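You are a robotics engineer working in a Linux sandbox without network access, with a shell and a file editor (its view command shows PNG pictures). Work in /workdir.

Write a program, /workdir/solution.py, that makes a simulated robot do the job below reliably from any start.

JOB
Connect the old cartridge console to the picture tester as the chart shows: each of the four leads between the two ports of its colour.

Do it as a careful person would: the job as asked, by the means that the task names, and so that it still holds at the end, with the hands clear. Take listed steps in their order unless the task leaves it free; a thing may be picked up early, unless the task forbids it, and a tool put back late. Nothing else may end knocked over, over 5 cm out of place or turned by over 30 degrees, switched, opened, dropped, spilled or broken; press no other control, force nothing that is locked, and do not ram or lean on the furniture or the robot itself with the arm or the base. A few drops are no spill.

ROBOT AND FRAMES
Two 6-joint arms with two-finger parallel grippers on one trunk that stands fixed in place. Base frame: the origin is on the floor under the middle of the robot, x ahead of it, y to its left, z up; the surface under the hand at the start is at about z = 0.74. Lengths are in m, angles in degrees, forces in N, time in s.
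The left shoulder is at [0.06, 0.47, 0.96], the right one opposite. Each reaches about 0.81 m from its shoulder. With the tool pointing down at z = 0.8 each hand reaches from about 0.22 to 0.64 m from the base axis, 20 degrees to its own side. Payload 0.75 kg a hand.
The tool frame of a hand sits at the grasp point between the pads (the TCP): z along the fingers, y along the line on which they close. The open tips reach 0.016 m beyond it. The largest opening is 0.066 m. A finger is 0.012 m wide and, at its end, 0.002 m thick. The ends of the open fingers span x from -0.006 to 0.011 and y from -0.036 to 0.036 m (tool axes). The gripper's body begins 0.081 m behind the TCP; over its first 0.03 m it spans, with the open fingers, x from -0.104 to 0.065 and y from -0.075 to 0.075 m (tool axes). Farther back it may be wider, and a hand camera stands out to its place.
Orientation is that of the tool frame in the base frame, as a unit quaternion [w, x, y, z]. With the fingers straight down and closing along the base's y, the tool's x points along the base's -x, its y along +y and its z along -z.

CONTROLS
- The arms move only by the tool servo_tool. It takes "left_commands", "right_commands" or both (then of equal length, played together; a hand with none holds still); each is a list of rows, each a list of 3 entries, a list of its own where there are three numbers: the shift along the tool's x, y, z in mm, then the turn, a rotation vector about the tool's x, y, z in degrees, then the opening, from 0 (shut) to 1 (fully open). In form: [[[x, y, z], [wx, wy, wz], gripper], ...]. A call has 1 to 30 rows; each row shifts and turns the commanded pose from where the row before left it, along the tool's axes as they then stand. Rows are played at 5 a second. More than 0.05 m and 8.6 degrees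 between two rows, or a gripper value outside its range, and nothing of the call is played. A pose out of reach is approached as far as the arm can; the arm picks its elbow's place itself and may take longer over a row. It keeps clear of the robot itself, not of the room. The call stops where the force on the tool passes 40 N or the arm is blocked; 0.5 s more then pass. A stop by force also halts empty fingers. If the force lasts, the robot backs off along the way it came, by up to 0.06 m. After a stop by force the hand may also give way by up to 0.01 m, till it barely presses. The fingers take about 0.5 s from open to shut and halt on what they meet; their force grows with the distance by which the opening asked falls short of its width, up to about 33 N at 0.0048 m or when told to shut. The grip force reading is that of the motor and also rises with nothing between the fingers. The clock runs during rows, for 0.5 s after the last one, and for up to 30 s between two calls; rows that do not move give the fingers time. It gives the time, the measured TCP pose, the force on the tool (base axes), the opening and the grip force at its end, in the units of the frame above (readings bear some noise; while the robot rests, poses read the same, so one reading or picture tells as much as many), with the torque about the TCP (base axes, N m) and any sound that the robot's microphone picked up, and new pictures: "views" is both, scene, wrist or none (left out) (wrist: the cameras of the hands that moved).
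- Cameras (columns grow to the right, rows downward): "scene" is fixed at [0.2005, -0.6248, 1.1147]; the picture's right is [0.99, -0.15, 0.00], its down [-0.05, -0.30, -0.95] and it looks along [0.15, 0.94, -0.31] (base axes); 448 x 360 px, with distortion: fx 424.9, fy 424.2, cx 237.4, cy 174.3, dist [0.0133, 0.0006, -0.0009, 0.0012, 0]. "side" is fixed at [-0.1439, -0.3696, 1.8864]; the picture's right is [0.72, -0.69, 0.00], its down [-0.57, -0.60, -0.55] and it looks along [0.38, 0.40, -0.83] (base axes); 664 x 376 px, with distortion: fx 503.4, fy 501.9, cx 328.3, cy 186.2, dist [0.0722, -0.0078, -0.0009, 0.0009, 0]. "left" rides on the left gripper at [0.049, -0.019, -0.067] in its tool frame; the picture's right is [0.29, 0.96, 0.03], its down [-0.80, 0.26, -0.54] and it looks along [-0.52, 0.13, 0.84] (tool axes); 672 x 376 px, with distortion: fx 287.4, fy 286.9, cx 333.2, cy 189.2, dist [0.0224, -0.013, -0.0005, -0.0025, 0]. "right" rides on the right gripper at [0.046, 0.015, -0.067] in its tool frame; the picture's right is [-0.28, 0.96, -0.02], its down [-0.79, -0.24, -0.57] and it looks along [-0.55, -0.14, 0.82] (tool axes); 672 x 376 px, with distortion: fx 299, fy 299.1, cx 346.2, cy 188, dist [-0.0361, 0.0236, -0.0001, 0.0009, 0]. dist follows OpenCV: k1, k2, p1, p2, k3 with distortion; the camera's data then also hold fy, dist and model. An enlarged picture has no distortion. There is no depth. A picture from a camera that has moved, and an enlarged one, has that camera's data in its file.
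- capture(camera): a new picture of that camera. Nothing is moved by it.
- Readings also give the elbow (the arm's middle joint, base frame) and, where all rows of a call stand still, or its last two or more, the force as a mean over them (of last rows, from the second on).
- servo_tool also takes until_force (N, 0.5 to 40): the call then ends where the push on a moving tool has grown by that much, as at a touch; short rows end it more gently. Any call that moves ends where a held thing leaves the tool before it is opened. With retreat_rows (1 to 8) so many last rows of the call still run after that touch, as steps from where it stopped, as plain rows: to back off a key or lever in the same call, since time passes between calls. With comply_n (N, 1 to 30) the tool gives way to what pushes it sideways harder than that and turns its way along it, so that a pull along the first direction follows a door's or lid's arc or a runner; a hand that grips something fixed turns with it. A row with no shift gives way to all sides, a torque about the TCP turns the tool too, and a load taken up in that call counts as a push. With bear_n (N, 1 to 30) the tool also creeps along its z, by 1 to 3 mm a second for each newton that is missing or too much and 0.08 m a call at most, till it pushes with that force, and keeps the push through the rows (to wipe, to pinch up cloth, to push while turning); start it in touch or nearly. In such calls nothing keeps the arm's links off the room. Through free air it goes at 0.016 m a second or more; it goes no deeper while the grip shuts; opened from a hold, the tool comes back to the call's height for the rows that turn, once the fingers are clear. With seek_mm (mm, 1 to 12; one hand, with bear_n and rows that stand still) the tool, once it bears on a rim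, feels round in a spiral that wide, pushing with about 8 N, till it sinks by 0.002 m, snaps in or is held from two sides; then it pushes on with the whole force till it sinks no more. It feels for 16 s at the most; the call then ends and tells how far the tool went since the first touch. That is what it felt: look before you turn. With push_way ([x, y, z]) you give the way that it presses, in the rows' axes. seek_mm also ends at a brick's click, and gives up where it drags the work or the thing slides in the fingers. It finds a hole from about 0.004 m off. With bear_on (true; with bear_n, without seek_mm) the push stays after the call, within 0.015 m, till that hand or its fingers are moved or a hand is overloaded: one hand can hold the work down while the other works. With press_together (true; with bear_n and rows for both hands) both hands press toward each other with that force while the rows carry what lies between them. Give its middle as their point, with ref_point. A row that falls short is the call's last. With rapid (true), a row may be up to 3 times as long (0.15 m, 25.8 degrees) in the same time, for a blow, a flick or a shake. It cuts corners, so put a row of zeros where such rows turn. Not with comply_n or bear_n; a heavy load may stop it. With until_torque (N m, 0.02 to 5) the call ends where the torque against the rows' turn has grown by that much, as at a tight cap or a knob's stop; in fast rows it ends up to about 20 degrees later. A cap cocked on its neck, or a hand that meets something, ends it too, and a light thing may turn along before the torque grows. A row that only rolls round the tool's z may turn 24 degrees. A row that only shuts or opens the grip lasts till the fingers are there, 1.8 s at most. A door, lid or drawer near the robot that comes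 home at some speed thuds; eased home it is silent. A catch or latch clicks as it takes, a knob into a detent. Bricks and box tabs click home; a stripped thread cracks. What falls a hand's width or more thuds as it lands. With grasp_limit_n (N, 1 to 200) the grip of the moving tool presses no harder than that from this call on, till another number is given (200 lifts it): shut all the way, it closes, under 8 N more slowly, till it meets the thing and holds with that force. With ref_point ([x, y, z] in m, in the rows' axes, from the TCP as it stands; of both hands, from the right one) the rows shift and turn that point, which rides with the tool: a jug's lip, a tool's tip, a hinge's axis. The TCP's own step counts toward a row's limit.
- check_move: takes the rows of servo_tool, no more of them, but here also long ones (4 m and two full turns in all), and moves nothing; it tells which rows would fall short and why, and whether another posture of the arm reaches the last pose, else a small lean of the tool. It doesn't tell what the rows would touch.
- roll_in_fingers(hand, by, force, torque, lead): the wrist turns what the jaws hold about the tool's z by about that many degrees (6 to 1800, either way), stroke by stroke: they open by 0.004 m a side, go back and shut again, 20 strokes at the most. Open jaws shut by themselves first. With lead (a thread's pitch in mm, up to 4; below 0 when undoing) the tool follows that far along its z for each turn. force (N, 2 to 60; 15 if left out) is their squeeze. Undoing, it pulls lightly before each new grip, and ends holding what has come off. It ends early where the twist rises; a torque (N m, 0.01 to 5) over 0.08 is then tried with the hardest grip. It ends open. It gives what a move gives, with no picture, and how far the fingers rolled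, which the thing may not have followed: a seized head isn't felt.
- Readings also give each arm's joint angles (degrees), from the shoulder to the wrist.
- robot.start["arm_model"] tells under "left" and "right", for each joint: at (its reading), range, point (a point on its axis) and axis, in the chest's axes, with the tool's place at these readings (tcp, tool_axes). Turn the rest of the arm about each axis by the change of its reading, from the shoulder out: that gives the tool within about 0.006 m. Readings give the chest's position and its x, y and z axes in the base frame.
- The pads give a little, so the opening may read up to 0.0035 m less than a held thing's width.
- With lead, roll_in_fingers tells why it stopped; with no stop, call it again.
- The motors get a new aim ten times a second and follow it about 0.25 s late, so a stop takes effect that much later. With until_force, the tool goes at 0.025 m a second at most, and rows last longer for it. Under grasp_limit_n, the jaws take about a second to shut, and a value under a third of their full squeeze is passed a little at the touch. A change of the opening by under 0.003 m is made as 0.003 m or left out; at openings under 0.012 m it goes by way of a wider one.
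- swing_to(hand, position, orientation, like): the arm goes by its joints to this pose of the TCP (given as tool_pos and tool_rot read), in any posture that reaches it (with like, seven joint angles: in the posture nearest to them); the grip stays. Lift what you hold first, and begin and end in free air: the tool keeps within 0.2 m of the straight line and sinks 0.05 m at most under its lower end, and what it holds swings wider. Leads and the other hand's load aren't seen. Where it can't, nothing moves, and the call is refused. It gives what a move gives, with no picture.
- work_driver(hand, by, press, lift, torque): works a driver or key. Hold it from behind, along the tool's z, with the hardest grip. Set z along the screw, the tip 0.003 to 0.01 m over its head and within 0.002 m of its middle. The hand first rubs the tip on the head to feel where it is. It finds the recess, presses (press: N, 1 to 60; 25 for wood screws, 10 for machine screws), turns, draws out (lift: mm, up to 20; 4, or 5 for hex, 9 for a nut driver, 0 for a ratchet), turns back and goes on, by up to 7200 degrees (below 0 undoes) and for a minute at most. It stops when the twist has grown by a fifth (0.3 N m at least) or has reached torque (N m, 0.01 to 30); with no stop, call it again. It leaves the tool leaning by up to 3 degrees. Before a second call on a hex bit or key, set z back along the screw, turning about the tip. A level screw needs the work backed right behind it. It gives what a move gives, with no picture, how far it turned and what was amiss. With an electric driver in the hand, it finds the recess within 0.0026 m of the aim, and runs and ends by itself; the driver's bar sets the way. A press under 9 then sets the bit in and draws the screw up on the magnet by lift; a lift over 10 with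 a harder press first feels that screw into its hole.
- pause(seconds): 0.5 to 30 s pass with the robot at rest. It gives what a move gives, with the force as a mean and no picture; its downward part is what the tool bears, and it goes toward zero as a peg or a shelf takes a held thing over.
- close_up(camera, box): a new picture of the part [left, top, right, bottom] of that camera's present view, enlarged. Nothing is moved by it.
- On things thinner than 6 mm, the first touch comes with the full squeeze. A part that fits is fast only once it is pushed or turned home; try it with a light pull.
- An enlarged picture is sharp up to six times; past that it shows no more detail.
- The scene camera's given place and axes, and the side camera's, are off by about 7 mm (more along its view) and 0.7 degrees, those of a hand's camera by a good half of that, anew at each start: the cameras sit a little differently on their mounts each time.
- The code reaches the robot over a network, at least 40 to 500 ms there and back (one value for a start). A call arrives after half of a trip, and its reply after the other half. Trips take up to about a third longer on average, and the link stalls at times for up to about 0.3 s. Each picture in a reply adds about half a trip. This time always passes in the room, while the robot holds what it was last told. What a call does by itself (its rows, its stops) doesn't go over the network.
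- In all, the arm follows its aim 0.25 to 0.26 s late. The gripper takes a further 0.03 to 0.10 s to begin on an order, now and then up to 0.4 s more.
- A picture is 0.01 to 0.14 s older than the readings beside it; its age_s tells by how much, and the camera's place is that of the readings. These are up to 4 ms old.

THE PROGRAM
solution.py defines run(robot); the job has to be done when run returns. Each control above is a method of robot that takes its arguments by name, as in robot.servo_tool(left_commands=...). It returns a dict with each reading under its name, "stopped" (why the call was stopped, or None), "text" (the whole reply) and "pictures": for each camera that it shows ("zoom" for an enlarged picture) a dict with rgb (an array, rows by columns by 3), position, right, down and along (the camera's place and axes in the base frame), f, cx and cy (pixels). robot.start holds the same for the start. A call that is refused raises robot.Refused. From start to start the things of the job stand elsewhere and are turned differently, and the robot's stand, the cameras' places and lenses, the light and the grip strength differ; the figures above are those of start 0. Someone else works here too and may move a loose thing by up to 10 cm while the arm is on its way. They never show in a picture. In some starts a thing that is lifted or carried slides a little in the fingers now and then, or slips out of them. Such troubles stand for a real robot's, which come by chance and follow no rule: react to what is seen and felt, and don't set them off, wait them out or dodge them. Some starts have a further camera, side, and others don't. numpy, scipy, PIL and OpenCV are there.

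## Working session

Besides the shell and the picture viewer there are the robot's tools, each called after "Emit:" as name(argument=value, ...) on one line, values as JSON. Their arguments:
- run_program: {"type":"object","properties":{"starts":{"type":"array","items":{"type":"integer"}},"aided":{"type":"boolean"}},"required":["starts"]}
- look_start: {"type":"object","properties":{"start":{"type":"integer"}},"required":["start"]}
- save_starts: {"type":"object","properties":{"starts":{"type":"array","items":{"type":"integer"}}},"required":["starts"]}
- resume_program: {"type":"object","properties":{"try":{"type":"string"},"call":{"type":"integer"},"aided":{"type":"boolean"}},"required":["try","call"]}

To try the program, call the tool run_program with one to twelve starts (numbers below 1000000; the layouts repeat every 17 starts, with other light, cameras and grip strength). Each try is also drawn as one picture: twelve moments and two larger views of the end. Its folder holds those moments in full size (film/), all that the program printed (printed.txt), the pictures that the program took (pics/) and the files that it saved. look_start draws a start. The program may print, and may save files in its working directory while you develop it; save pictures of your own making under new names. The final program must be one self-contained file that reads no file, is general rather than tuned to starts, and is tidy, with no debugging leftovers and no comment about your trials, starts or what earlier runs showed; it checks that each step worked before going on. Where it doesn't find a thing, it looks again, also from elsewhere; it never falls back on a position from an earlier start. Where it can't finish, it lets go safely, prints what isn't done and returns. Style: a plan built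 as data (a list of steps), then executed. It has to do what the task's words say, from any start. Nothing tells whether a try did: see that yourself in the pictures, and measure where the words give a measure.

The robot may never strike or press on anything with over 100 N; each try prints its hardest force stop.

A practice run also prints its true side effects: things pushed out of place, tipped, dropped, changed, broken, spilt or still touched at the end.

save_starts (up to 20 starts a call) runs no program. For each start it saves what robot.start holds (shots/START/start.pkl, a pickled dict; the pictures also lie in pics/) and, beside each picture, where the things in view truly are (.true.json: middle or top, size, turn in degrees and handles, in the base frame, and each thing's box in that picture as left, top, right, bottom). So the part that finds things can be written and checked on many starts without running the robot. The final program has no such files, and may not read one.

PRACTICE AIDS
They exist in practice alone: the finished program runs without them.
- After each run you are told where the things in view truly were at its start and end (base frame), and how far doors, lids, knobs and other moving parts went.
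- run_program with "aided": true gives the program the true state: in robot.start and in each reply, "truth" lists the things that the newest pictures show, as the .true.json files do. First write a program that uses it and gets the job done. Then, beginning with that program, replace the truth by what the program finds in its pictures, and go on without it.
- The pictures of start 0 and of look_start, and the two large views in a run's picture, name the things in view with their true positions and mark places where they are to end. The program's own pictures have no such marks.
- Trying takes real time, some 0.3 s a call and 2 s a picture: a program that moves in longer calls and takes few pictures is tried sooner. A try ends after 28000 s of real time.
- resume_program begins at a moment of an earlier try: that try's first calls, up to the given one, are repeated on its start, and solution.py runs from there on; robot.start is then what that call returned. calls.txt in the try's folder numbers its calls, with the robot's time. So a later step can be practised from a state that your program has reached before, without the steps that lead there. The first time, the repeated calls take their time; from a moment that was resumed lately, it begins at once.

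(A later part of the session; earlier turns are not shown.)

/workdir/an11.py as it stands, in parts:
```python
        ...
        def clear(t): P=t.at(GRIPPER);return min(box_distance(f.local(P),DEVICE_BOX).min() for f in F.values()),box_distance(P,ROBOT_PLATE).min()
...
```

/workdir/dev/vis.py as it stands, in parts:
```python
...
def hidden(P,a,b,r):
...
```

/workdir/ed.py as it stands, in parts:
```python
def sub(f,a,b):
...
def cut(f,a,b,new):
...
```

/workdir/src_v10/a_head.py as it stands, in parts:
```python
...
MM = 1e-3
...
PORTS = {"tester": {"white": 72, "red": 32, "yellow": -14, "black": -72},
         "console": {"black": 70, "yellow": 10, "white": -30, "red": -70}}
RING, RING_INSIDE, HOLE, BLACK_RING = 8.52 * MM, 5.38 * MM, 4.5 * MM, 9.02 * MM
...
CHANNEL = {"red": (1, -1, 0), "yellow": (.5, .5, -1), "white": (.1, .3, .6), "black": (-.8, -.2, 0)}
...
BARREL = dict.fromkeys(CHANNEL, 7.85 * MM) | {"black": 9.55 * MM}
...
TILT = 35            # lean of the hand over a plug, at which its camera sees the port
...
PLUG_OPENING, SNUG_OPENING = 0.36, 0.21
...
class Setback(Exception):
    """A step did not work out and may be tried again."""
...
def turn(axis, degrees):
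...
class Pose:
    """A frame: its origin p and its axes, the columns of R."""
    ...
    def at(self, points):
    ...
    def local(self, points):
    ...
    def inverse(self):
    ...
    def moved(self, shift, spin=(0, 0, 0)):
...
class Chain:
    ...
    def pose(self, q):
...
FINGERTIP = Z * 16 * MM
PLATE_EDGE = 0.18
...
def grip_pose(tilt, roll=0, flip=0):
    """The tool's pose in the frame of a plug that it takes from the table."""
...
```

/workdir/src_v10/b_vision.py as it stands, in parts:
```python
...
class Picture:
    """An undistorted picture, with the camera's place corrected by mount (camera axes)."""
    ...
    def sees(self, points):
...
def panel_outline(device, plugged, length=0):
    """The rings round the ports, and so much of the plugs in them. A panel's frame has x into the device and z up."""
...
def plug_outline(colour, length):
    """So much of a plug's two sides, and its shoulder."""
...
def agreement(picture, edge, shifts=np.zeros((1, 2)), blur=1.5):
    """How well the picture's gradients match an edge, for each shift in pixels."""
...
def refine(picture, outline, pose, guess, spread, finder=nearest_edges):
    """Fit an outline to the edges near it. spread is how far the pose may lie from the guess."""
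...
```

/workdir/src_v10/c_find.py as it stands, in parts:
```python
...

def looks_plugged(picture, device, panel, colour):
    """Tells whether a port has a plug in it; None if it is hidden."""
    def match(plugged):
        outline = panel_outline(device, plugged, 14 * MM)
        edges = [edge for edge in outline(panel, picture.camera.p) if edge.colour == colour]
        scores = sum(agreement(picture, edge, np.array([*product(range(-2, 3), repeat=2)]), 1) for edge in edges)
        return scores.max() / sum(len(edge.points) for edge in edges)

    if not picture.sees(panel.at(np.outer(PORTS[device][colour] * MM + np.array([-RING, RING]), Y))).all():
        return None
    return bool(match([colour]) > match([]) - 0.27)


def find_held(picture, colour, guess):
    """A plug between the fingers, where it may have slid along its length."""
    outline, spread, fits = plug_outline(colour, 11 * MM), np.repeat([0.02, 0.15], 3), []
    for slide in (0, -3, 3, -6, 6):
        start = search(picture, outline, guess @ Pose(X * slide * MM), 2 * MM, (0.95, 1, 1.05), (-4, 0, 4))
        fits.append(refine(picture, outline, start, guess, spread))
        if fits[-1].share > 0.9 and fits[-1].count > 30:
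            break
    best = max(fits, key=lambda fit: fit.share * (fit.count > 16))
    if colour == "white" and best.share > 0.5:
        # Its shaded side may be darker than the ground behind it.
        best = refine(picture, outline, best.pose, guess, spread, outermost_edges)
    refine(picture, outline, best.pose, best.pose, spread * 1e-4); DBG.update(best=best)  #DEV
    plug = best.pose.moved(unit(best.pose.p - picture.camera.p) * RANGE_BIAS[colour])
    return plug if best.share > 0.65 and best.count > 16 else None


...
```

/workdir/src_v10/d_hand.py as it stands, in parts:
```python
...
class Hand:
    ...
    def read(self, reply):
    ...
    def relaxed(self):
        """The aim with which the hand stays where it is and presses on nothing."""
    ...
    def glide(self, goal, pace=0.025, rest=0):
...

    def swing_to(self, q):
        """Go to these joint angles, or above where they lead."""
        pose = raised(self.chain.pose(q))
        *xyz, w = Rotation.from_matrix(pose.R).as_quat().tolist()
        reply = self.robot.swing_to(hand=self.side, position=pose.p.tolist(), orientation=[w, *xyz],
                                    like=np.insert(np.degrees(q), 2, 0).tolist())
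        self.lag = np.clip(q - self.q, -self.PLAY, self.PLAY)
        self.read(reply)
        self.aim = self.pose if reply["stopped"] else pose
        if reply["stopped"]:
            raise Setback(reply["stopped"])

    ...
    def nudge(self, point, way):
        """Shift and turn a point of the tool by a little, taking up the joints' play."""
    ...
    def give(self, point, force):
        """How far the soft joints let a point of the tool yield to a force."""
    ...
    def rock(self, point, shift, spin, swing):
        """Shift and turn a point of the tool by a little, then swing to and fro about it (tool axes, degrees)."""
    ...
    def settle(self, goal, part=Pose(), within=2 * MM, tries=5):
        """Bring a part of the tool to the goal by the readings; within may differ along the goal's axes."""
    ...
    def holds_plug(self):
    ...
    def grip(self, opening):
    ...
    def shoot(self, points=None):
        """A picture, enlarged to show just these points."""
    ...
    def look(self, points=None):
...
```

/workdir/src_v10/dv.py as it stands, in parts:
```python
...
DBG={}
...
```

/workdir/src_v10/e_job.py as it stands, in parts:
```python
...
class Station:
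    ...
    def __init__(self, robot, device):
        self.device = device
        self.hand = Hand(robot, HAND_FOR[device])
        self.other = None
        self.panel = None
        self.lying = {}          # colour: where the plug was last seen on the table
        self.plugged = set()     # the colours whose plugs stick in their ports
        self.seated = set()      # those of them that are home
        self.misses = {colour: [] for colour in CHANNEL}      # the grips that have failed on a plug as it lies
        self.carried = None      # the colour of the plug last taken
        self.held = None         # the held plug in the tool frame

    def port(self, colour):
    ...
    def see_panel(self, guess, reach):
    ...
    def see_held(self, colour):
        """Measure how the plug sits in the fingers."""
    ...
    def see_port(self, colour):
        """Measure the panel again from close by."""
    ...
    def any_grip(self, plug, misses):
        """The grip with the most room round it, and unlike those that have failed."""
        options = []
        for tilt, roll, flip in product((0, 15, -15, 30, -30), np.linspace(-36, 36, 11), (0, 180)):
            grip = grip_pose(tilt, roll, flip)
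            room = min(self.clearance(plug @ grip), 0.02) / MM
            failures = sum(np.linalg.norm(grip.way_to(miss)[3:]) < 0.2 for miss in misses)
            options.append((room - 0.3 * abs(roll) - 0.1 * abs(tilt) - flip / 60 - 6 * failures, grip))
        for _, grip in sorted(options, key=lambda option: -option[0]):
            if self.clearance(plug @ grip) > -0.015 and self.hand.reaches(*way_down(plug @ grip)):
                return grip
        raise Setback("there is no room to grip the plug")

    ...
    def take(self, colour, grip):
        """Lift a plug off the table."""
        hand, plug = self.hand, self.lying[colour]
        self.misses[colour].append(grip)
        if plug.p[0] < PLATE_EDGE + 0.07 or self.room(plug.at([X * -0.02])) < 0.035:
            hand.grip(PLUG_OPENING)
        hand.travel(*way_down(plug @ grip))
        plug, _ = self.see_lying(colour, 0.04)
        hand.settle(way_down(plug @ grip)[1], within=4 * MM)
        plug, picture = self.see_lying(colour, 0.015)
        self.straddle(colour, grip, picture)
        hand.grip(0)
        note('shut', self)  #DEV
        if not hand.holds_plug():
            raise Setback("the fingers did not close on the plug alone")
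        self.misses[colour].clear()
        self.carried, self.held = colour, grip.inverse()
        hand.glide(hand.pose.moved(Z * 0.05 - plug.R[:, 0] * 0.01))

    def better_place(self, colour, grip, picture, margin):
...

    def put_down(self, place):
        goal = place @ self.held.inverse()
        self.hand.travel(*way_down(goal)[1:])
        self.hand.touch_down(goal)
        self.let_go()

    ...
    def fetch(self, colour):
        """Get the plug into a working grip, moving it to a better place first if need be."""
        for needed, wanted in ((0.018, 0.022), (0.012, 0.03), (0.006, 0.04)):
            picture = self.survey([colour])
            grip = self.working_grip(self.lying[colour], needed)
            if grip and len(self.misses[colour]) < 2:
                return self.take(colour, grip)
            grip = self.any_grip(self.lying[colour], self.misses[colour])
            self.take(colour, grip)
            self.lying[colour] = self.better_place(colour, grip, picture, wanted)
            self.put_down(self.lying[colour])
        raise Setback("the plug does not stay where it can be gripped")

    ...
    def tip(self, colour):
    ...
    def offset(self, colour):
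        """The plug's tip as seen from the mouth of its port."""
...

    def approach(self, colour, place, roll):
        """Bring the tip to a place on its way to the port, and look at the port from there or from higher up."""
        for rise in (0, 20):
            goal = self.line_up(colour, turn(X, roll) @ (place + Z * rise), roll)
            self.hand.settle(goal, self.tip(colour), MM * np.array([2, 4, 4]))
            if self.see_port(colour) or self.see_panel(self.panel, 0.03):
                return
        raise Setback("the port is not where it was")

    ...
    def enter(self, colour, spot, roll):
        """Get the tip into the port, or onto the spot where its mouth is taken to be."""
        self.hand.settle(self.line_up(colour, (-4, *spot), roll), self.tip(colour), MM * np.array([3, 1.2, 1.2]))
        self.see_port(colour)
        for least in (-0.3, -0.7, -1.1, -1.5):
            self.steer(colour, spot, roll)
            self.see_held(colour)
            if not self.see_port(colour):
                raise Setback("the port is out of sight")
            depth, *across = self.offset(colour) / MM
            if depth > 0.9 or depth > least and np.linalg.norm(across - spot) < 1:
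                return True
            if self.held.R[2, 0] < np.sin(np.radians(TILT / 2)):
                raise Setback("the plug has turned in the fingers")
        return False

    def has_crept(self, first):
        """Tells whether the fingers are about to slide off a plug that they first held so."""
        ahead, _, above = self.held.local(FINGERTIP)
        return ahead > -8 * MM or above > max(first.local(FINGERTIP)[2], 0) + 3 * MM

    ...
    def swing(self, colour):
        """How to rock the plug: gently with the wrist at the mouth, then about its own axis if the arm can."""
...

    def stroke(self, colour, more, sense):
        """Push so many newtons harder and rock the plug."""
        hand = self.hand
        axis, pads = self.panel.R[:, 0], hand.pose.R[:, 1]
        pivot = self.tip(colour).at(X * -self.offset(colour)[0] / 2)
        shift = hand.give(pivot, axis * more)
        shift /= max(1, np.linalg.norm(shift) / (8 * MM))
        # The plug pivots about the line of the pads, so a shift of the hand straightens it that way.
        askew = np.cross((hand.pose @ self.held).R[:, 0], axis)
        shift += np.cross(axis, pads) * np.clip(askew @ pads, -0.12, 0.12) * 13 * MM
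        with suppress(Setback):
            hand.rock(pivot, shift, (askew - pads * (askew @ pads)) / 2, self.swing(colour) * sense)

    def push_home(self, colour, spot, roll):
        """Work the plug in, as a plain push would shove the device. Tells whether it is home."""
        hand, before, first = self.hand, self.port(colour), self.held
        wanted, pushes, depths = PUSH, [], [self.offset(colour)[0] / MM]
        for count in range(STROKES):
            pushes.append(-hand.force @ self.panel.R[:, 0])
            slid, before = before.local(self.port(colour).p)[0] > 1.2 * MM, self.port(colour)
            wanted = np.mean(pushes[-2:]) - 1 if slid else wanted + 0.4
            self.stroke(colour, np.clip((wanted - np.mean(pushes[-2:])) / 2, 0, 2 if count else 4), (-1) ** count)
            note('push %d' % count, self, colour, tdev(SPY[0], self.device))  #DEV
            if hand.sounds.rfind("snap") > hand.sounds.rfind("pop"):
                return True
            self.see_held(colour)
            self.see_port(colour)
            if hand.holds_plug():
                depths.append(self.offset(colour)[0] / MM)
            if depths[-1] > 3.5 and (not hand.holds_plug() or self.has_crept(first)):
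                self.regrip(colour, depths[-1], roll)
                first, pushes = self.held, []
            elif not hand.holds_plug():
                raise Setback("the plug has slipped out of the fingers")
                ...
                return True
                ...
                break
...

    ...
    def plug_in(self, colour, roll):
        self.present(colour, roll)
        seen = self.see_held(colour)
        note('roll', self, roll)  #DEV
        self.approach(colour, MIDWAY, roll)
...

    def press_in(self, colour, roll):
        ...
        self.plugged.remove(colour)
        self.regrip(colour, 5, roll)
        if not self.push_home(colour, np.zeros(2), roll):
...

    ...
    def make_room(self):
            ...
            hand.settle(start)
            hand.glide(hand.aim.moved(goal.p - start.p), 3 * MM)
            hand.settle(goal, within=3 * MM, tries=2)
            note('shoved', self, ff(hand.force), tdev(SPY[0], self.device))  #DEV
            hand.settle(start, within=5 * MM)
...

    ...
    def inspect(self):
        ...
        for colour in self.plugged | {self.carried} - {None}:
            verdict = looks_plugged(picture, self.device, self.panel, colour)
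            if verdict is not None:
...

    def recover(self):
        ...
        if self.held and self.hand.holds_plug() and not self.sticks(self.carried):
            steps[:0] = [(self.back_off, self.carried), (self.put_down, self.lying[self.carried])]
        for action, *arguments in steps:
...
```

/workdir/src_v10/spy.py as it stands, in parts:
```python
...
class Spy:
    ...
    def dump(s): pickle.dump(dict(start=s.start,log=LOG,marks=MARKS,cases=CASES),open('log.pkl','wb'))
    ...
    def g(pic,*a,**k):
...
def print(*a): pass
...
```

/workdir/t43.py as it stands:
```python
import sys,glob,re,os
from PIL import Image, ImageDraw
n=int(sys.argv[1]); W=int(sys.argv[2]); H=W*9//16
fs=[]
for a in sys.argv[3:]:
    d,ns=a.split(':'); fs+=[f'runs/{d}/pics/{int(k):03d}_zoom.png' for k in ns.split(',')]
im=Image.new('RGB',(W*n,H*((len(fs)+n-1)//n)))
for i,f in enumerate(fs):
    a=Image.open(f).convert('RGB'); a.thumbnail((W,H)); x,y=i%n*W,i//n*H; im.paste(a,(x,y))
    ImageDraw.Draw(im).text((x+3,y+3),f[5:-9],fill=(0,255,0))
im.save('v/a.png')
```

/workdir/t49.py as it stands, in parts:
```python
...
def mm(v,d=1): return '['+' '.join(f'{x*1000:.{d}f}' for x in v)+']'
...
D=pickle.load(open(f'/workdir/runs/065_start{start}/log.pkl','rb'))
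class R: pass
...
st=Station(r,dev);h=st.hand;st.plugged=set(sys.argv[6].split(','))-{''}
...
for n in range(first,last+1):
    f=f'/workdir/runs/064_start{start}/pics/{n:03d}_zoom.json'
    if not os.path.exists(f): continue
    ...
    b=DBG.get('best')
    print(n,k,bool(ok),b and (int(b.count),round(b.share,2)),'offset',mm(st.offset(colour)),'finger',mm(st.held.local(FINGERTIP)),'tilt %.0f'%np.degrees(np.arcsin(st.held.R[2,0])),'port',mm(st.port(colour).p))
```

```bash
cd /workdir && cat > t51.py <<'E'
import glob,re,numpy as np,sys
for f in sorted(sum([glob.glob(f'runs/{r}_start*/out.txt') for r in sys.argv[2:]],[])):
    L=open(f).read().split('\n');seq=[];tag=''
    def flush():
        if seq and max(abs(s[1]) for s in seq if not isinstance(s,str))>float(sys.argv[1]): print(f[5:-8].replace('_start',' '),tag,' '.join(s if isinstance(s,str) else '%.1f/%.0f/%.1f'%s for s in seq))
        seq.clear()
    for i,l in enumerate(L):
        if l.startswith('=='): flush();tag=l[3]+l.split()[2][0]
        if ' port d' in l and (' push ' in L[i-2] or ' push 0' in L[i+1] or 'regrip' in L[i-2]):
            v=[[float(x) for x in g.split()] for g in re.findall(r'\[(.*?)\]',l)]
            if 'regrip' in L[i-2]: seq.append('R')
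            seq.append((v[1][0],v[2][1],v[0][0]))
        if 'SETBACK' in l and seq: seq.append('X')
    flush()
E
echo "depth/pitch/slide"; python t51.py 8 057 058 062 065
```

```text
depth/pitch/slide
057 40 cy 1.4/-2/0.4 3.0/-6/-0.0 4.3/-8/0.1 4.1/-11/1.5 4.2/-10/0.2 4.1/-9/0.2 R 4.0/-8/-0.3 4.0/-3/0.2 5.2/-4/-0.2
057 42 cr 0.9/0/0.0 2.5/-9/-0.0 2.9/-18/0.6 1.7/-25/0.7 1.6/-26/-0.1 1.7/-25/0.3 1.8/-23/-0.2 1.9/-20/0.6 1.0/-0/0.3 3.7/-0/-0.1 5.9/-1/-0.4
057 42 cb 1.7/0/0.9 1.0/9/2.0 2.0/-0/0.1 5.4/-0/-0.3
057 45 cb 2.1/0/0.3 5.1/-9/0.3 5.7/-6/0.5 5.8/-7/0.1 7.3/-2/-0.1 8.1/-4/-0.1 R 8.2/-3/0.3
057 45 ty 0.8/1/-0.3 2.6/-3/0.1 4.0/-10/-0.1 3.8/-11/-0.2 R 3.7/-8/-1.5 3.8/-9/-0.2 5.0/-5/0.1
057 46 tw -0.3/1/0.0 1.9/7/-0.2 3.0/8/-0.0 4.3/4/0.0
057 48 tw -0.0/1/-0.1 0.9/4/-0.0 2.6/4/-0.0 3.6/8/-0.3 3.6/8/0.3
057 49 cw 0.2/3/0.1 0.5/7/-0.1 2.2/8/-0.4 3.9/11/-1.0 4.2/8/1.7 5.1/6/-1.0
057 49 cr 1.2/0/-0.0 2.3/0/0.1 3.9/-8/-0.2 6.3/-11/0.1
058 35 tw 1.4/2/0.0 3.1/-0/-0.6 4.4/-6/0.7 4.2/-4/-0.1 4.1/-8/0.4 4.1/-4/0.4 R 3.8/-2/2.1 3.1/-2/0.1 3.2/5/-0.1 2.6/-1/0.0 2.3/4/-0.1 1.8/-2/0.3 1.0/-0/-0.2 2.9/5/-0.2 4.9/-5/0.0
058 51 cr 0.5/0/-0.2 1.6/-5/0.5 2.0/-9/-0.2 1.8/-13/0.4 2.5/-12/-0.2 3.0/-8/0.1 3.6/-6/0.2 3.7/-5/-0.0 4.1/2/-0.1 8.9/7/-0.1 R 6.3/-5/0.3
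058 53 cw 0.4/-1/-0.2 1.2/-1/0.3 2.7/-2/-0.3 4.1/-8/-0.1 5.8/-7/-0.2 5.2/-8/0.4 R 4.9/-4/-0.3
058 63 tr 1.3/0/-0.2 2.8/-1/-0.1 4.1/-11/-0.1
062 123456 cy 1.8/-0/-0.2 1.3/0/0.1 2.5/-3/-0.1 4.3/-10/-0.2 4.1/-11/0.5 3.9/-15/0.9 R 3.9/-13/-0.7 4.7/-0/0.3 6.3/-6/-0.8
062 2008 cw 2.1/0/-0.3 3.7/-0/0.0 4.3/-1/0.0 5.7/-4/0.1 5.9/-10/-0.2
062 4019 cr 0.8/0/-0.2 2.3/-3/0.2 4.0/-10/-0.3 5.4/-7/-0.0
```

```bash
cd /workdir && cat t45.py t47.py | cut -c1-240; python t43.py 4 400 064_start8507:524,577,619,927,932,934,937,945,960,969,978,979
```

```text
import sys,glob,re,collections
import numpy as np
rows=[]
for d in sorted(sum([glob.glob(f'runs/{r}_*') for r in sys.argv[1:]],[])):
    txt=open(d+'/out.txt').read()
    for blk in txt.split('== ')[1:]:
        tag=' '.join(blk.split()[:2])
        pre=blk.rsplit(' push 0',1)[0]
        t=[float(a) for a,c,s in re.findall(r' held .*?tilt (\S+) yaw \S+ (\d+) (\S+)',pre) if float(s)>.65 and int(c)>16]
        if t: rows.append((min(t),max(t),t[0],d[5:],tag,'SETBACK' in blk))
rows.sort()
for r in rows[:12]: print(r)
print(sorted(r[1] for r in rows)[-8:], np.percentile([r[2] for r in rows],[1,10,50,90,99]))
g=collections.Counter()
for d in sorted(sum([glob.glob(f'runs/{r}_*') for r in sys.argv[1:]],[])):
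    for blk in open(d+'/out.txt').read().split('== ')[1:]:
        for m in re.findall(r' down .*?toolz\[(.*?)\] (\w*) room(\S+)',blk):
            if not m[0].startswith('35'): print(d[5:],blk.split()[:2],m,'SETBACK' in blk)
import glob,json,os,sys
for d in sys.argv[1:]:
    print(d)
    fs=sorted(glob.glob(f'/workdir/runs/{d}/pics/*_zoom.json'),key=lambda f:int(os.path.basename(f).split('_')[0]))
    out=[(int(os.path.basename(f).split('_')[0]),json.load(open(f))['f']) for f in fs]; last=0
    for i,(a,b,c) in enumerate(zip(out,out[1:],out[2:])):
        if b[0]+1==c[0] and abs(b[1]-c[1])<1 and abs(a[1]-b[1])<1: print(' inspect',c[0],'before:',','.join(str(o[0]) for o in out[max(last,i-16):i])); last=i+3
```

View /workdir/v/a.png

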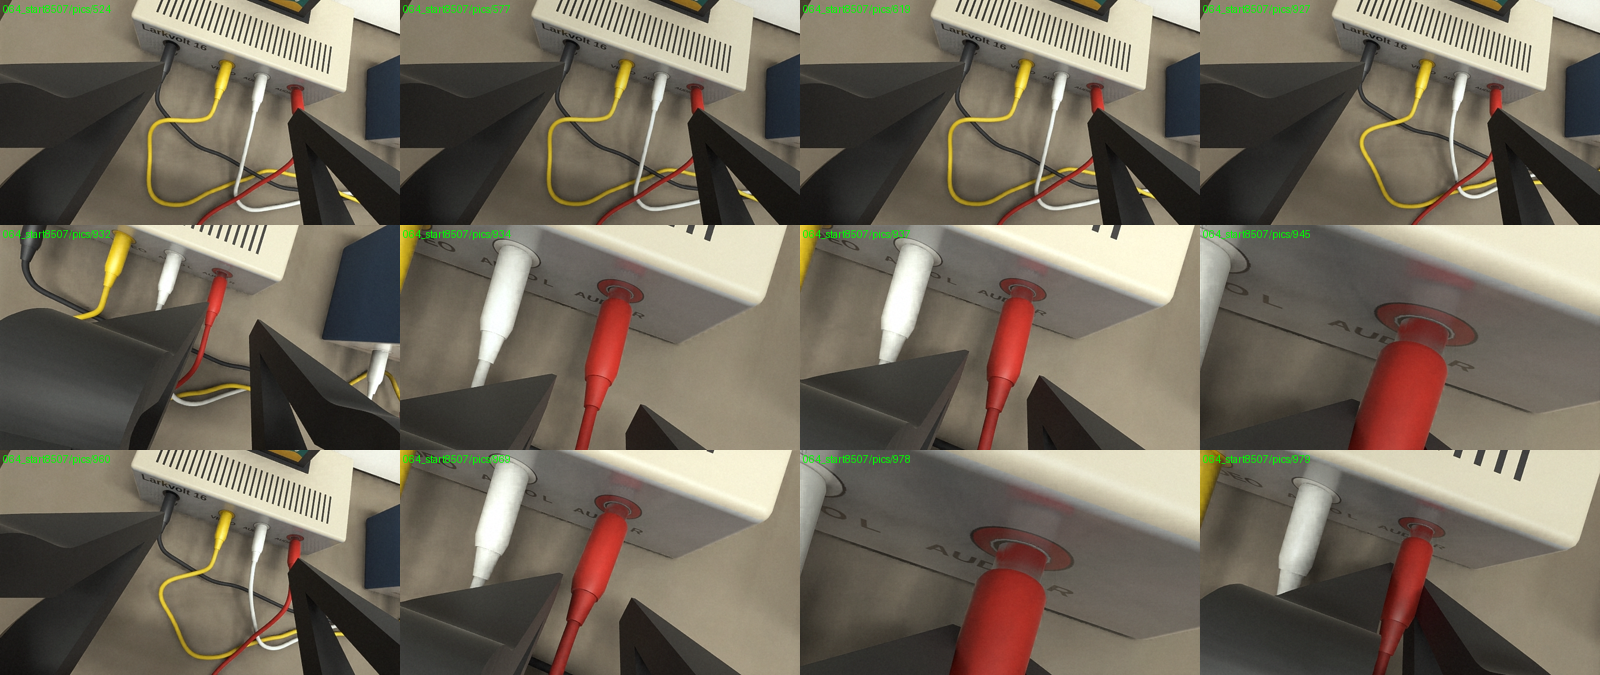

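```bash
cd /workdir && cat > t52.py <<'E'
import sys
sys.argv=['',8507,'console','red',1,0,'white,yellow,black,red']
exec(open('/workdir/t49.py').read())
def find_stuck(picture, colour, port):
    def outline(tip, eye):
        return plug_outline(colour, 27 * MM)(tip @ shoulder, eye)
    shoulder, fits = Pose(X * -BARREL[colour]), []
    for depth, pitch, yaw in product((2, 4, 6), (0, 15, 30, -15),(0,-6,6)):
        guess = port @ Pose(X * depth * MM, turn(Z,yaw)@turn(Y, pitch))
        fits.append(refine(picture, outline, guess, guess, np.repeat([MM, 0.2], 3)))
    fits.sort(key=lambda f:-f.count)
    return [(int(f.count),round(float(f.share),2),mm(port.local(f.pose.p)),np.degrees(np.arcsin((port.R.T@f.pose.R)[1:,0])).round().tolist(),mm(port.local(f.pose.at(X*-.025)))) for f in fits[:3]]
for n in (927,932,934,937,945,960,965,967,969,978,979,981,982,984,985,987,988):
    f=f'/workdir/runs/064_start{start}/pics/{n:03d}_zoom.json'
    j=json.load(open(f));j['rgb']=cv2.imread(f[:-4]+'png')[...,::-1]
    h.width=.066 if n in(927,960) else .024 if n in(932,934,937,965,967,969) else .0099
    h.shoot=lambda p=None:Picture(j,h.mount);h.pose=h.shoot().camera@h.view.camera.inverse()
    if n in (945,978): st.plugged-={'red'};st.held=grip_pose(TILT).moved(Z*-2*MM).inverse()
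    if n==960: st.plugged|={'red'};st.held=grip_pose(TILT).inverse()
    if j['f']<1.02*h.view.f: ok=st.see_panel(st.panel,.12);k='panel'
    elif j['f']>800: ok=st.see_held(colour);k='held'
    else: ok=st.see_port(colour);k='port'
    b=DBG.get('best')
    print(n,k,bool(ok),b and (int(b.count),round(float(b.share),2)),'offset',mm(st.offset(colour)),'finger',mm(st.held.local(FINGERTIP)),'tilt %.0f'%np.degrees(np.arcsin(st.held.R[2,0])),'tipfinger',mm(st.port(colour).local(h.pose.at(FINGERTIP))))
    if k=='port':
        for x in find_stuck(h.look(),'red',st.port('red')): print('       ',*x)
E
python t52.py
```

```text
927 panel True None offset [-50.4 87.9 107.9] finger [-16.9 -0.0 -2.6] tilt 35 tipfinger [-73.6 88.0 99.0]
932 panel True None offset [-18.6 -3.8 68.6] finger [-16.9 -0.0 -2.6] tilt 35 tipfinger [-43.3 -4.1 65.9]
934 port True (50, 0.96) offset [-21.9 2.8 34.4] finger [-16.9 -0.0 -2.6] tilt 35 tipfinger [-46.7 2.8 32.3]
        63 0.97 [2.4 -0.1 -0.4] [3.0, -4.0] [-22.5 -1.3 1.2]
        63 0.97 [2.4 -0.1 -0.4] [3.0, -4.0] [-22.5 -1.3 1.2]
        63 0.97 [2.3 -0.2 -0.6] [3.0, -5.0] [-22.6 -1.3 1.4]
937 port True (50, 0.98) offset [-9.1 1.1 12.9] finger [-16.9 -0.0 -2.6] tilt 35 tipfinger [-33.9 1.1 10.7]
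        64 0.98 [2.1 -0.2 -0.5] [2.0, -6.0] [-22.7 -1.2 1.9]
        64 0.98 [2.1 -0.1 -0.4] [2.0, -5.0] [-22.7 -1.2 1.9]
        64 0.98 [2.1 -0.2 -0.7] [2.0, -6.0] [-22.7 -1.2 2.1]
945 held False (31, 0.63) offset [4.9 1.3 -0.5] finger [-16.9 -0.0 -4.6] tilt 35 tipfinger [-19.9 1.3 -5.1]
960 panel True (31, 0.63) offset [-50.2 89.1 107.3] finger [-16.9 -0.0 -2.6] tilt 35 tipfinger [-73.3 89.1 98.2]
965 panel True (31, 0.63) offset [-19.9 -2.5 72.8] finger [-16.9 -0.0 -2.6] tilt 35 tipfinger [-44.6 -2.5 70.0]
967 port True (52, 1.0) offset [-20.7 6.4 30.0] finger [-16.9 -0.0 -2.6] tilt 35 tipfinger [-45.5 6.4 27.7]
        64 0.98 [2.2 -0.6 -0.4] [-5.0, -6.0] [-22.6 1.4 2.1]
        64 0.98 [2.3 -0.6 -0.1] [-4.0, -4.0] [-22.6 1.3 1.8]
        63 0.97 [1.9 -0.6 -0.3] [-5.0, -7.0] [-22.8 1.5 2.6]
969 port True (50, 1.0) offset [-10.7 0.9 10.5] finger [-16.9 -0.0 -2.6] tilt 35 tipfinger [-35.5 0.9 8.3]
        64 0.98 [1.8 -0.5 -0.5] [-5.0, -8.0] [-22.9 1.7 3.1]
        64 0.98 [1.8 -0.5 -0.2] [-5.0, -7.0] [-22.9 1.7 3.0]
        64 0.98 [2.0 -0.5 -0.2] [-5.0, -6.0] [-22.7 1.6 2.4]
978 held True (56, 0.97) offset [-0.2 -1.7 -0.5] finger [-10.1 1.8 -9.5] tilt 49 tipfinger [-19.9 1.3 -5.2]
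979 port True (86, 0.99) offset [0.4 -0.9 -0.9] finger [-10.1 1.8 -9.5] tilt 49 tipfinger [-19.3 1.9 -5.5]
        33 1.0 [1.5 -0.7 -0.1] [-1.0, -6.0] [-23.3 -0.3 2.6]
        33 1.0 [1.5 -0.7 -0.1] [-1.0, -6.0] [-23.3 -0.3 2.6]
        33 1.0 [1.5 -0.7 -0.1] [-1.0, -6.0] [-23.3 -0.3 2.5]
981 held True (56, 0.95) offset [0.2 0.5 0.2] finger [-9.3 1.6 -10.6] tilt 52 tipfinger [-19.4 2.6 -4.8]
982 port True (75, 0.86) offset [-0.3 1.2 -0.0] finger [-9.3 1.6 -10.6] tilt 52 tipfinger [-19.8 3.4 -4.9]
        33 0.97 [1.3 0.9 -0.3] [-1.0, -8.0] [-23.5 1.2 3.2]
        32 0.97 [1.4 0.8 -0.4] [-1.0, -7.0] [-23.4 1.2 2.8]
        32 0.94 [1.7 0.8 -0.0] [-1.0, -4.0] [-23.2 1.0 1.8]
984 held True (48, 0.8) offset [1.5 0.2 -0.9] finger [-8.1 1.6 -10.2] tilt 59 tipfinger [-17.2 2.4 -3.3]
985 port True (71, 0.96) offset [1.8 0.1 -0.9] finger [-8.1 1.6 -10.2] tilt 59 tipfinger [-17.0 2.3 -3.2]
        28 0.88 [2.3 0.3 -0.4] [-0.0, -21.0] [-21.0 0.4 8.5]
        28 0.88 [2.3 0.3 -0.4] [-0.0, -21.0] [-21.0 0.4 8.6]
        28 0.85 [3.3 0.4 -0.1] [1.0, -14.0] [-20.9 -0.1 6.1]
987 held True (54, 0.89) offset [1.6 0.2 -0.6] finger [-4.8 1.2 -10.7] tilt 72 tipfinger [-15.0 0.8 -1.1]
988 port True (67, 0.99) offset [1.3 0.6 -0.4] finger [-4.8 1.2 -10.7] tilt 72 tipfinger [-15.3 1.2 -0.9]
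        27 0.82 [2.2 0.9 -0.1] [4.0, -32.0] [-18.9 -1.0 13.2]
        27 0.82 [1.8 0.7 -0.3] [3.0, -35.0] [-18.6 -0.6 14.1]
        27 0.82 [1.8 0.8 -0.3] [3.0, -35.0] [-18.7 -0.7 14.0]
```

```bash
cd /workdir && cat > t53.py <<'E'
import pickle,sys,os
os.chdir('/tmp')
exec(''.join(open('/workdir/src/'+f+'.py').read() for f in 'a_head b_vision c_find d_hand e_job dv'.split()))
note=say=lambda *a:None
C=[]
for d in sorted(sum([glob.glob(f'/workdir/runs/{r}_start*') for r in ('056','057','058','062','065')],[])):
    try: D=pickle.load(open(d+'/log.pkl','rb'))
    except Exception: continue
    L=D['log']
    for c in D['cases']:
        n=c['n']
        if c['f']!='find_panel' or not c['res'] or c['args'][3]!=0.04: continue
        dev=c['args'][0];shot=L[n-1]['res']['pictures']['zoom']
        snapped={l['tag'].split()[1] for l in L[:n] if 'snap' in str(l['res'].get('heard')) and l['tag'].startswith(dev)}
        C.append(dict(id=os.path.basename(d)+' #%d'%n,dev=dev,shot=shot,cam=c['cam'],clear=c['clear'],panel=c['res'][1:],label={k:'in' if k in snapped else '?' if c['tag'].endswith(k) else 'out' for k in CHANNEL}))
sys.argv=['',8507,'console','red',1,0,'white,yellow,black']
exec(open('/workdir/t49.py').read());st.held=None;h.width=.066
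for n in (524,577,619,927,960,1003,1047,1067):
    f=f'/workdir/runs/064_start8507/pics/{n:03d}_zoom.json'
    j=json.load(open(f));j['rgb']=cv2.imread(f[:-4]+'png')[...,::-1]
    h.shoot=lambda p=None:Picture(j,h.mount);h.pose=h.shoot().camera@h.view.camera.inverse()
    assert st.see_panel(st.panel,.12);p=h.look()
    C.append(dict(id='perch%d'%n,dev='console',shot=j,cam=p.camera.p,clear=cv2.imencode('.png',p.clear.astype(np.uint8))[1],panel=(st.panel.p,st.panel.R),label=dict.fromkeys(CHANNEL,'in')|{'red':'?'}))
pickle.dump(C,open('/tmp/insp.pkl','wb'));print(len(C))
E
python t53.py; cat > t54.py <<'E'
import pickle,sys,os,collections
os.chdir('/tmp')
exec(''.join(open('/workdir/src/'+f+'.py').read() for f in 'a_head b_vision c_find d_hand e_job dv'.split()))
G=collections.defaultdict(list);SH=np.array([*product(range(-2, 3), repeat=2)])
for c in pickle.load(open('/tmp/insp.pkl','rb')):
    p=Picture(c['shot'],np.zeros(3));p.camera.p=c['cam'];p.clear=cv2.imdecode(c['clear'],0).astype(np.float32);panel=Pose(*c['panel']);dev=c['dev']
    for k in CHANNEL:
        if looks_plugged(p,dev,panel,k) is None: G[dev,k,'hidden'].append([0]*4);continue
        sc=lambda es:sum(agreement(p,e,SH,1) for e in es).max()/sum(len(e.points) for e in es)
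        m=lambda pl:[e for e in panel_outline(dev,pl,14*MM)(panel,p.camera.p) if e.colour==k]
        port=panel@Pose(Y*PORTS[dev][k]*MM)
        sides=list(plug_outline(k,10*MM)(port@Pose(X*-5.5*MM),p.camera.p))
        f=[sc(m([k]))-sc(m([])),sc(sides[:2]),sc(sides[:2])-sc(m([])),sc(m([k])[:1]+sides[:2])-sc(m([]))]
        if c['label'][k]=='?': print(c['id'],dev,k,np.round(f,2))
        else: G[dev,k,c['label'][k]].append(f)
for k in sorted(G): print(*k,len(G[k]),np.min(G[k],0).round(2),np.max(G[k],0).round(2))
E
python t54.py
```

```text
191
056_start18 #231 console black [0.06 0.91 0.15 0.14]
056_start23 #101 console red [0.11 0.97 0.21 0.18]
056_start25 #131 tester white [-0.22  0.93  0.14 -0.14]
056_start25 #198 tester white [0.02 0.98 0.22 0.19]
056_start25 #210 tester white [0.04 0.98 0.2  0.19]
056_start25 #268 tester white [-0.55 -0.02 -0.7  -0.64]
057_start40 #680 tester white [-0.57  0.06 -0.87 -0.65]
057_start46 #111 console white [-0.44  0.22 -0.7  -0.52]
057_start46 #130 console white [-0.39  0.32 -0.6  -0.44]
057_start46 #150 console white [-0.48  0.23 -0.69 -0.52]
057_start49 #356 tester white [-0.54  0.06 -0.87 -0.6 ]
057_start49 #368 tester white [-0.53  0.12 -0.82 -0.58]
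057_start49 #380 tester white [-0.53  0.08 -0.84 -0.58]
057_start49 #657 tester white [-0.54  0.08 -0.84 -0.59]
057_start49 #669 tester white [-0.5   0.07 -0.84 -0.55]
057_start49 #692 tester white [-0.51  0.09 -0.82 -0.57]
057_start77 #352 console red [-0.59  0.1  -0.89 -0.6 ]
057_start77 #677 tester red [-0.54  0.06 -0.86 -0.56]
057_start77 #730 tester red [-0.59  0.06 -0.86 -0.62]
057_start77 #782 tester red [-0.57  0.07 -0.85 -0.59]
057_start77 #853 tester red [-0.57  0.09 -0.85 -0.61]
057_start77 #912 tester red [-0.59  0.06 -0.86 -0.62]
057_start77 #965 tester red [-0.57  0.03 -0.89 -0.6 ]
058_start35 #50 console white [-0.48  0.23 -0.71 -0.51]
058_start37 #576 tester white [-0.59  0.2  -0.73 -0.6 ]
065_start3409 #99 tester red [-0.64  0.06 -0.92 -0.64]
065_start3409 #142 tester red [-0.62  0.08 -0.9  -0.63]
065_start3409 #183 tester red [-0.62  0.01 -0.97 -0.65]
065_start3409 #496 console red [-0.65  0.04 -0.95 -0.68]
065_start3409 #844 tester red [-0.61  0.11 -0.87 -0.63]
065_start3409 #886 tester red [-0.64  0.04 -0.94 -0.67]
065_start3409 #915 tester red [-0.62  0.07 -0.9  -0.62]
perch524 console red [-0.59 -0.43 -1.24 -0.83]
perch577 console red [-0.55 -0.32 -1.12 -0.8 ]
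perch619 console red [-0.58 -0.4  -1.18 -0.81]
perch927 console red [-0.07  0.71 -0.02  0.01]
perch960 console red [-0.03  0.94  0.18  0.13]
perch1003 console red [-0.36 -0.02 -0.52 -0.25]
perch1047 console red [-0.34  0.04 -0.46 -0.22]
perch1067 console red [-0.32  0.08 -0.4  -0.19]
console black in 44 [-0.1   0.71 -0.01  0.03] [0.17 0.97 0.25 0.25]
console black out 43 [-0.73 -0.06 -1.04 -0.8 ] [-0.5   0.32 -0.63 -0.44]
console red in 34 [0.29 0.94 0.35 0.33] [0.56 0.99 0.65 0.6 ]
console red out 43 [-0.66 -0.04 -1.03 -0.71] [-0.52  0.14 -0.77 -0.55]
console white in 43 [0.32 0.88 0.46 0.37] [0.7  0.99 0.83 0.76]
console white out 41 [-0.64  0.06 -0.9  -0.72] [-0.34  0.4  -0.56 -0.4 ]
console yellow hidden 2 [0 0 0 0] [0 0 0 0]
console yellow in 45 [0.26 0.98 0.31 0.3 ] [0.67 1.   0.71 0.69]
console yellow out 41 [-0.67 -0.08 -1.07 -0.73] [-0.58  0.11 -0.86 -0.56]
tester black in 45 [-0.1   0.75  0.    0.01] [0.17 0.97 0.24 0.23]
tester black out 58 [-0.75 -0.05 -1.03 -0.78] [-0.44  0.24 -0.73 -0.47]
tester red in 34 [0.24 0.98 0.3  0.29] [0.67 1.   0.71 0.69]
tester red out 57 [-0.67 -0.03 -1.   -0.73] [-0.53  0.13 -0.83 -0.55]
tester white in 41 [0.32 0.9  0.54 0.32] [0.76 0.99 0.88 0.77]
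tester white out 50 [-0.65  0.04 -0.87 -0.71] [-0.4   0.37 -0.57 -0.41]
tester yellow in 45 [0.25 0.98 0.31 0.31] [0.65 1.   0.69 0.68]
tester yellow out 58 [-0.69 -0.03 -1.02 -0.74] [-0.55  0.09 -0.85 -0.57]
```

```bash
cd /workdir && cat > t55.py <<'E'
import pickle,sys,os,collections
from multiprocessing import Pool
os.chdir('/tmp')
exec(''.join(open('/workdir/src/'+f+'.py').read() for f in 'a_head b_vision c_find d_hand e_job dv'.split()))
def stuck(picture, colour, port):
    def outline(tip, eye):
        return plug_outline(colour, 20 * MM)(tip @ shoulder, eye)
    shoulder = Pose(X * -BARREL[colour])
    guesses = [port @ Pose(X * (BARREL[colour]-gap * MM), turn(Y, pitch)) for gap, pitch in ((0, 0), (3,0), (6, 0), (6, 12), (6, 24), (6,36),(6,-12))]
    fits = [refine(picture, outline, guess, guess, np.repeat([0.5*MM, 0.1], 3)) for guess in guesses]
    return max(fits, key=lambda f:f.count)
def one(c):
    p=Picture(c['shot'],np.zeros(3));p.camera.p=c['cam'];p.clear=cv2.imdecode(c['clear'],0).astype(np.float32);panel=Pose(*c['panel']);dev=c['dev'];o=[]
    for k in CHANNEL:
        port=panel@Pose(Y*PORTS[dev][k]*MM);b=stuck(p,k,port)
        o.append((c['id'],dev,k,c['label'][k],[b.count,b.share,port.local(b.pose.p)[0]/MM,np.degrees(np.arcsin((port.R.T@b.pose.R)[2,0]))]))
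    return o
G=collections.defaultdict(list);np.set_printoptions(suppress=True)
for i,dev,k,lab,f in sum(Pool(4).map(one,pickle.load(open('/tmp/insp.pkl','rb'))),[]):
    if lab=='?': 
        if f[1]>.4 or 'perch' in i: print(i,dev,k,np.round(f,2))
    else: G[dev,k,lab].append(f)
for k in sorted(G): print(*k,len(G[k]),np.min(G[k],0).round(2),np.median(G[k],0).round(2),np.max(G[k],0).round(2))
E
nproc; time OMP_NUM_THREADS=1 python t55.py
```

```text
2
056_start18 #231 console black [55.    0.85  6.56  2.45]
056_start23 #101 console red [65.    1.    4.79  2.66]
056_start25 #131 tester white [65.    1.    1.75 -4.97]
056_start25 #198 tester white [64.    1.    4.39  9.02]
056_start25 #210 tester white [65.    1.    4.42  9.08]
056_start25 #268 tester white [60.    0.92  1.38 22.87]
perch524 console red [ 60.     0.98   1.89 -14.49]
perch577 console red [ 63.     1.     1.59 -16.76]
perch619 console red [ 64.     1.     1.57 -17.38]
perch927 console red [ 59.     1.     1.31 -11.75]
perch960 console red [50.    0.89  4.48  4.55]
perch1003 console red [ 60.     0.92   2.   -29.23]
perch1047 console red [ 60.     0.95   1.4  -31.74]
perch1067 console red [ 64.     1.     1.54 -31.32]
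console black in 44 [45.    0.69  3.51 -7.98] [49.    0.76  9.91 -7.32] [57.    0.88  9.95 14.26]
console black out 43 [ 12.     0.18   3.48 -37.37] [18.    0.28  9.81 -7.68] [24.    0.37  9.87 -0.74]
console red in 34 [41.    0.63  1.63 -6.79] [52.5   0.81  8.18 -5.81] [62.    0.95  8.25  9.68]
console red out 43 [16.    0.25  8.22 -9.33] [17.    0.26  8.26 -7.94] [17.    0.33  8.3  -7.07]
console white in 43 [ 40.     0.62   1.93 -31.6 ] [59.    0.91  5.41 -4.66] [65.    1.    8.12  7.4 ]
console white out 41 [17.    0.26  8.07 -7.93] [20.    0.31  8.16 -6.06] [22.    0.34  8.22 -2.92]
console yellow in 47 [  0.     0.     1.87 -22.22] [60.    0.92  8.22 -6.08] [65.    1.    8.27  9.06]
console yellow out 41 [ 16.     0.25   1.97 -41.31] [17.    0.26  8.21 -8.3 ] [22.    0.34  8.25 -7.5 ]
tester black in 45 [46.    0.71  3.57 -8.27] [52.    0.81  9.93 -6.86] [60.    0.92  9.98 14.69]
tester black out 58 [ 12.     0.18   3.29 -38.03] [ 20.     0.31   3.55 -36.72] [24.    0.37  9.86 17.31]
tester red in 34 [55.    0.85  5.05 -7.81] [59.5   0.92  8.22 -6.38] [65.    1.    8.27  9.67]
tester red out 57 [ 15.     0.23   1.39 -40.9 ] [17.    0.26  8.23 -8.21] [19.    0.29  8.26 19.1 ]
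tester white in 41 [ 38.     0.58   1.62 -27.41] [58.    0.91  8.   -3.33] [65.    1.    8.21  7.11]
tester white out 50 [ 17.     0.26   1.94 -41.69] [18.    0.28  8.19 -6.69] [30.    0.46  8.25 -5.58]
tester yellow in 45 [ 55.     0.85   2.18 -18.73] [59.    0.91  8.24 -6.48] [65.    1.    8.27  8.91]
tester yellow out 58 [ 15.     0.23   1.34 -40.64] [17.    0.26  8.21 -8.09] [20.    0.31  8.23 20.06]
real	1m1.643s
user	1m59.741s
sys	0m1.505s
```

```bash
cd /workdir && cat ed.py && python t45.py 057 058 062 065 | sed -n 1,14p | cut -c1-150 && cat > /tmp/e.py <<'E'
from ed import *
cut('c_find','def looks_plugged','def find_held','''def find_stuck(picture, colour, port):
    """A plug whose tip is in this port, deep or not, straight or cocked."""
    def outline(tip, eye):
        return plug_outline(colour, 20 * MM)(tip @ shoulder, eye)

    shoulder = Pose(X * -BARREL[colour])
    guesses = [port @ Pose(X * (BARREL[colour] - gap * MM), turn(Y, pitch))
               for gap, pitch in ((0, 0), (3, 0), (6, 0), (6, 12), (6, 24), (6, 36), (6, -12))]
    fits = [refine(picture, outline, guess, guess, np.repeat([0.5 * MM, 0.1], 3)) for guess in guesses]
    best = max(fits, key=lambda fit: fit.count)
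    DBG.update(best=best)  #DEV
    return best.pose @ shoulder if best.share > 0.7 and best.count > 30 else None


def looks_plugged(picture, colour, port):
    """Tells whether a port has a plug in it; None if it is hidden."""
    if not picture.sees(port.at([Y * -RING, Y * RING])).all():
        return None
    *sides, _ = plug_outline(colour, 10 * MM)(port @ Pose(X * -5.5 * MM), picture.camera.p)
    shifts = np.array(list(product(range(-2, 3), repeat=2)))
    match = np.mean([agreement(picture, side, shifts, 1) / len(side.points) for side in sides], 0).max()
    return bool(match > 0.55 or find_stuck(picture, colour, port))


''')
sub('e_job','looks_plugged(picture, self.device, self.panel, colour)','looks_plugged(picture, colour, self.port(colour))')
sub('e_job','''        self.carried = None      # the colour of the plug last taken
        self.held = None         # the held plug in the tool frame
''','''        self.grips = {}          # colour: the grip in which the plug was last taken from the table
        self.carried = None      # the colour of the plug last taken
        self.held = None         # the held plug in the tool frame
        self.bite = 0            # how far above its axis the fingertips are seen on a freshly taken plug
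''')
sub('e_job','''            options.append((room - 0.3 * abs(roll) - 0.1 * abs(tilt) - flip / 60 - 6 * failures, grip))
''','''            weakness = np.interp(abs(roll), (0, 30, 36), (0, 9, 18)) + 0.1 * abs(tilt)
            options.append((room - weakness - flip / 60 - 6 * failures, grip))
''')
sub('e_job','''        self.misses[colour].clear()
        self.carried, self.held = colour, grip.inverse()
        hand.glide(hand.pose.moved(Z * 0.05 - plug.R[:, 0] * 0.01))
''','''        self.carried, self.held, self.grips[colour] = colour, grip.inverse(), grip
        if plug.p[0] < PLATE_EDGE + 0.025:
            # Here the robot's plate is in the way of a rising hand.
            self.lying[colour] = plug.moved(X * 0.03)
            hand.glide(hand.relaxed().moved(X * 0.03), 8 * MM)
        hand.glide(hand.pose.moved(Z * 0.05 - plug.R[:, 0] * 0.01))
        self.misses[colour].clear()
''')
sub('e_job','''    def put_down(self, place):
        goal = place @ self.held.inverse()
''','''    def put_down(self, colour):
        goal = self.lying[colour] @ self.grips[colour]
''')
sub('e_job','self.put_down(self.lying[colour])','self.put_down(colour)')
sub('e_job','(self.put_down, self.lying[self.carried])','(self.put_down, self.carried)')
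sub('e_job','''    def approach(self, colour, place, roll):
        """Bring the tip to a place on its way to the port, and look at the port from there or from higher up."""
''','''    def check_hold(self):
        if abs(np.degrees(np.arcsin(self.held.R[2, 0])) - TILT) > 18:
            raise Setback("the plug has turned in the fingers")

    def approach(self, colour, place, roll):
        """Bring the tip to a place on its way to the port, and look at the port from there or from higher up."""
        self.check_hold()
''')
sub('e_job','''            if self.held.R[2, 0] < np.sin(np.radians(TILT / 2)):
                raise Setback("the plug has turned in the fingers")
        return False
''','''            self.check_hold()
        return False
''')
cut('e_job','    def has_crept','    def swing','''    def has_crept(self):
        """Tells whether the fingers are about to slide off the plug."""
        ahead, _, above = self.held.local(FINGERTIP)
        return ahead > -8 * MM or above > max(self.bite, 0) + 3 * MM

    def regrip(self, colour, roll):
        """Take a fresh hold of a plug that sticks in its port."""
        hand = self.hand
        hand.glide(hand.relaxed())
        hand.grip(PLUG_OPENING)
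        self.see_port(colour)
        picture = hand.look(self.port(colour).at(list(product((-0.035, 0.01), (-0.03, 0.03), (0,)))))
        plug = find_stuck(picture, colour, self.port(colour)) or self.port(colour) @ Pose(X * -3 * MM)
        note('inspect', self, picture, DBG['best'], colour)  #DEV
        fingers = Pose(plug.at(X * -17 * MM + Z * (self.bite - 3.5 * MM)), self.panel.R @ grip_pose(TILT, roll).R)
        hand.settle(fingers, Pose(FINGERTIP), 1.2 * MM)
        hand.grip(0)
        note('regrip', self, hand.width)  #DEV
        self.held = Pose(FINGERTIP) @ fingers.inverse() @ plug
        if not (hand.holds_plug() and self.see_held(colour)):
            raise Setback("the plug has slipped out of the fingers")
        self.see_port(colour)

''')
cut('e_job','    def stroke','    def push_home','''    def stroke(self, colour, more, sense):
        """Push so many newtons harder, unless the plug has to be straightened first, and rock it."""
        hand = self.hand
        axis, pads = self.panel.R[:, 0], hand.pose.R[:, 1]
        pivot = self.tip(colour).at(X * -self.offset(colour)[0] / 2)
        push = hand.give(pivot, axis * more)
        push /= max(1, np.linalg.norm(push) / (8 * MM))
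        # The plug pivots about the line of the pads, so a shift of the hand straightens it that way.
        askew = np.cross((hand.pose @ self.held).R[:, 0], axis)
        cocked = askew @ pads
        shift = np.cross(axis, pads) * cocked * 14 * MM
        with suppress(Setback):
            if abs(cocked) > np.radians(9):
                hand.nudge(pivot, np.r_[shift, 0, 0, 0])
                shift = push = np.zeros(3)
            hand.rock(pivot, shift + push, (askew - pads * cocked) / 2, self.swing(colour) * sense)

''')
sub('e_job','''        hand, before, first = self.hand, self.port(colour), self.held
''','''        hand, before = self.hand, self.port(colour)
''')
sub('e_job','''self.has_crept(first)):
                self.regrip(colour, depths[-1], roll)
                first, pushes = self.held, []
''','''self.has_crept()):
                self.regrip(colour, roll)
                pushes = []
''')
sub('e_job','''        seen = self.see_held(colour)
        note('roll\'''','''        seen = self.see_held(colour)
        self.bite = self.held.local(FINGERTIP)[2]
        note('roll\'''')
sub('e_job','self.regrip(colour, 5, roll)','self.regrip(colour, roll)')
sub('e_job','''            hand.glide(hand.aim.moved(goal.p - start.p), 3 * MM)
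            hand.settle(goal, within=3 * MM, tries=2)
''','''            with suppress(Setback):
                hand.glide(hand.aim.moved(goal.p - start.p), 3 * MM)
                hand.settle(goal, within=3 * MM, tries=2)
''')
E
PYTHONPATH=/workdir python /tmp/e.py; cat mk.sh fin.sh
```

```text
def sub(f,a,b):
    f='/workdir/src/'+f+'.py';s=open(f).read();assert s.count(a)==1,(f,s.count(a),a);open(f,'w').write(s.replace(a,b))
def cut(f,a,b,new):
    f='/workdir/src/'+f+'.py';s=open(f).read();i=s.index(a);j=s.index(b,i+1) if b else len(s);open(f,'w').write(s[:i]+new+s[j:])
(18.2, 37.8, 37.8, '057_start40', 'tester white', True)
(21.3, 28.6, 28.6, '058_start67', 'tester red', False)
(21.4, 33.9, 33.9, '057_start50', 'tester white', False)
(23.8, 33.2, 33.2, '057_start42', 'console black', False)
(24.8, 27.0, 27.0, '065_start8507', 'console white', False)
(27.0, 28.9, 28.9, '062_start4019', 'console white', False)
(27.3, 29.5, 29.5, '058_start41', 'console white', False)
(28.1, 37.2, 37.2, '057_start46', 'tester white', False)
(28.5, 38.8, 31.9, '058_start35', 'tester white', False)
(28.8, 30.9, 30.9, '065_start3409', 'console yellow', False)
(29.2, 29.4, 29.4, '058_start35', 'tester black', False)
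(29.5, 30.2, 29.5, '058_start35', 'console yellow', False)
[43.6, 44.3, 44.5, 45.5, 46.4, 46.4, 47.9, 61.2] [29.09  32.48  35.9   40.22  44.482]
057_start36 ['console', 'white'] ('0 -0', '', '34') False
#!/bin/bash
cd /workdir; cat src/a_head.py src/b_vision.py src/c_find.py src/d_hand.py src/e_job.py src/f_run.py src/dv.py src/spy.py ${1:-dev/wrap.py} > solution.py; python3 -m py_compile solution.py
#!/bin/bash
cd /workdir; cat src/a_head.py src/b_vision.py src/c_find.py src/d_hand.py src/e_job.py src/f_run.py | grep -v '#DEV$' > solution.py; python3 -m py_compile solution.py
```

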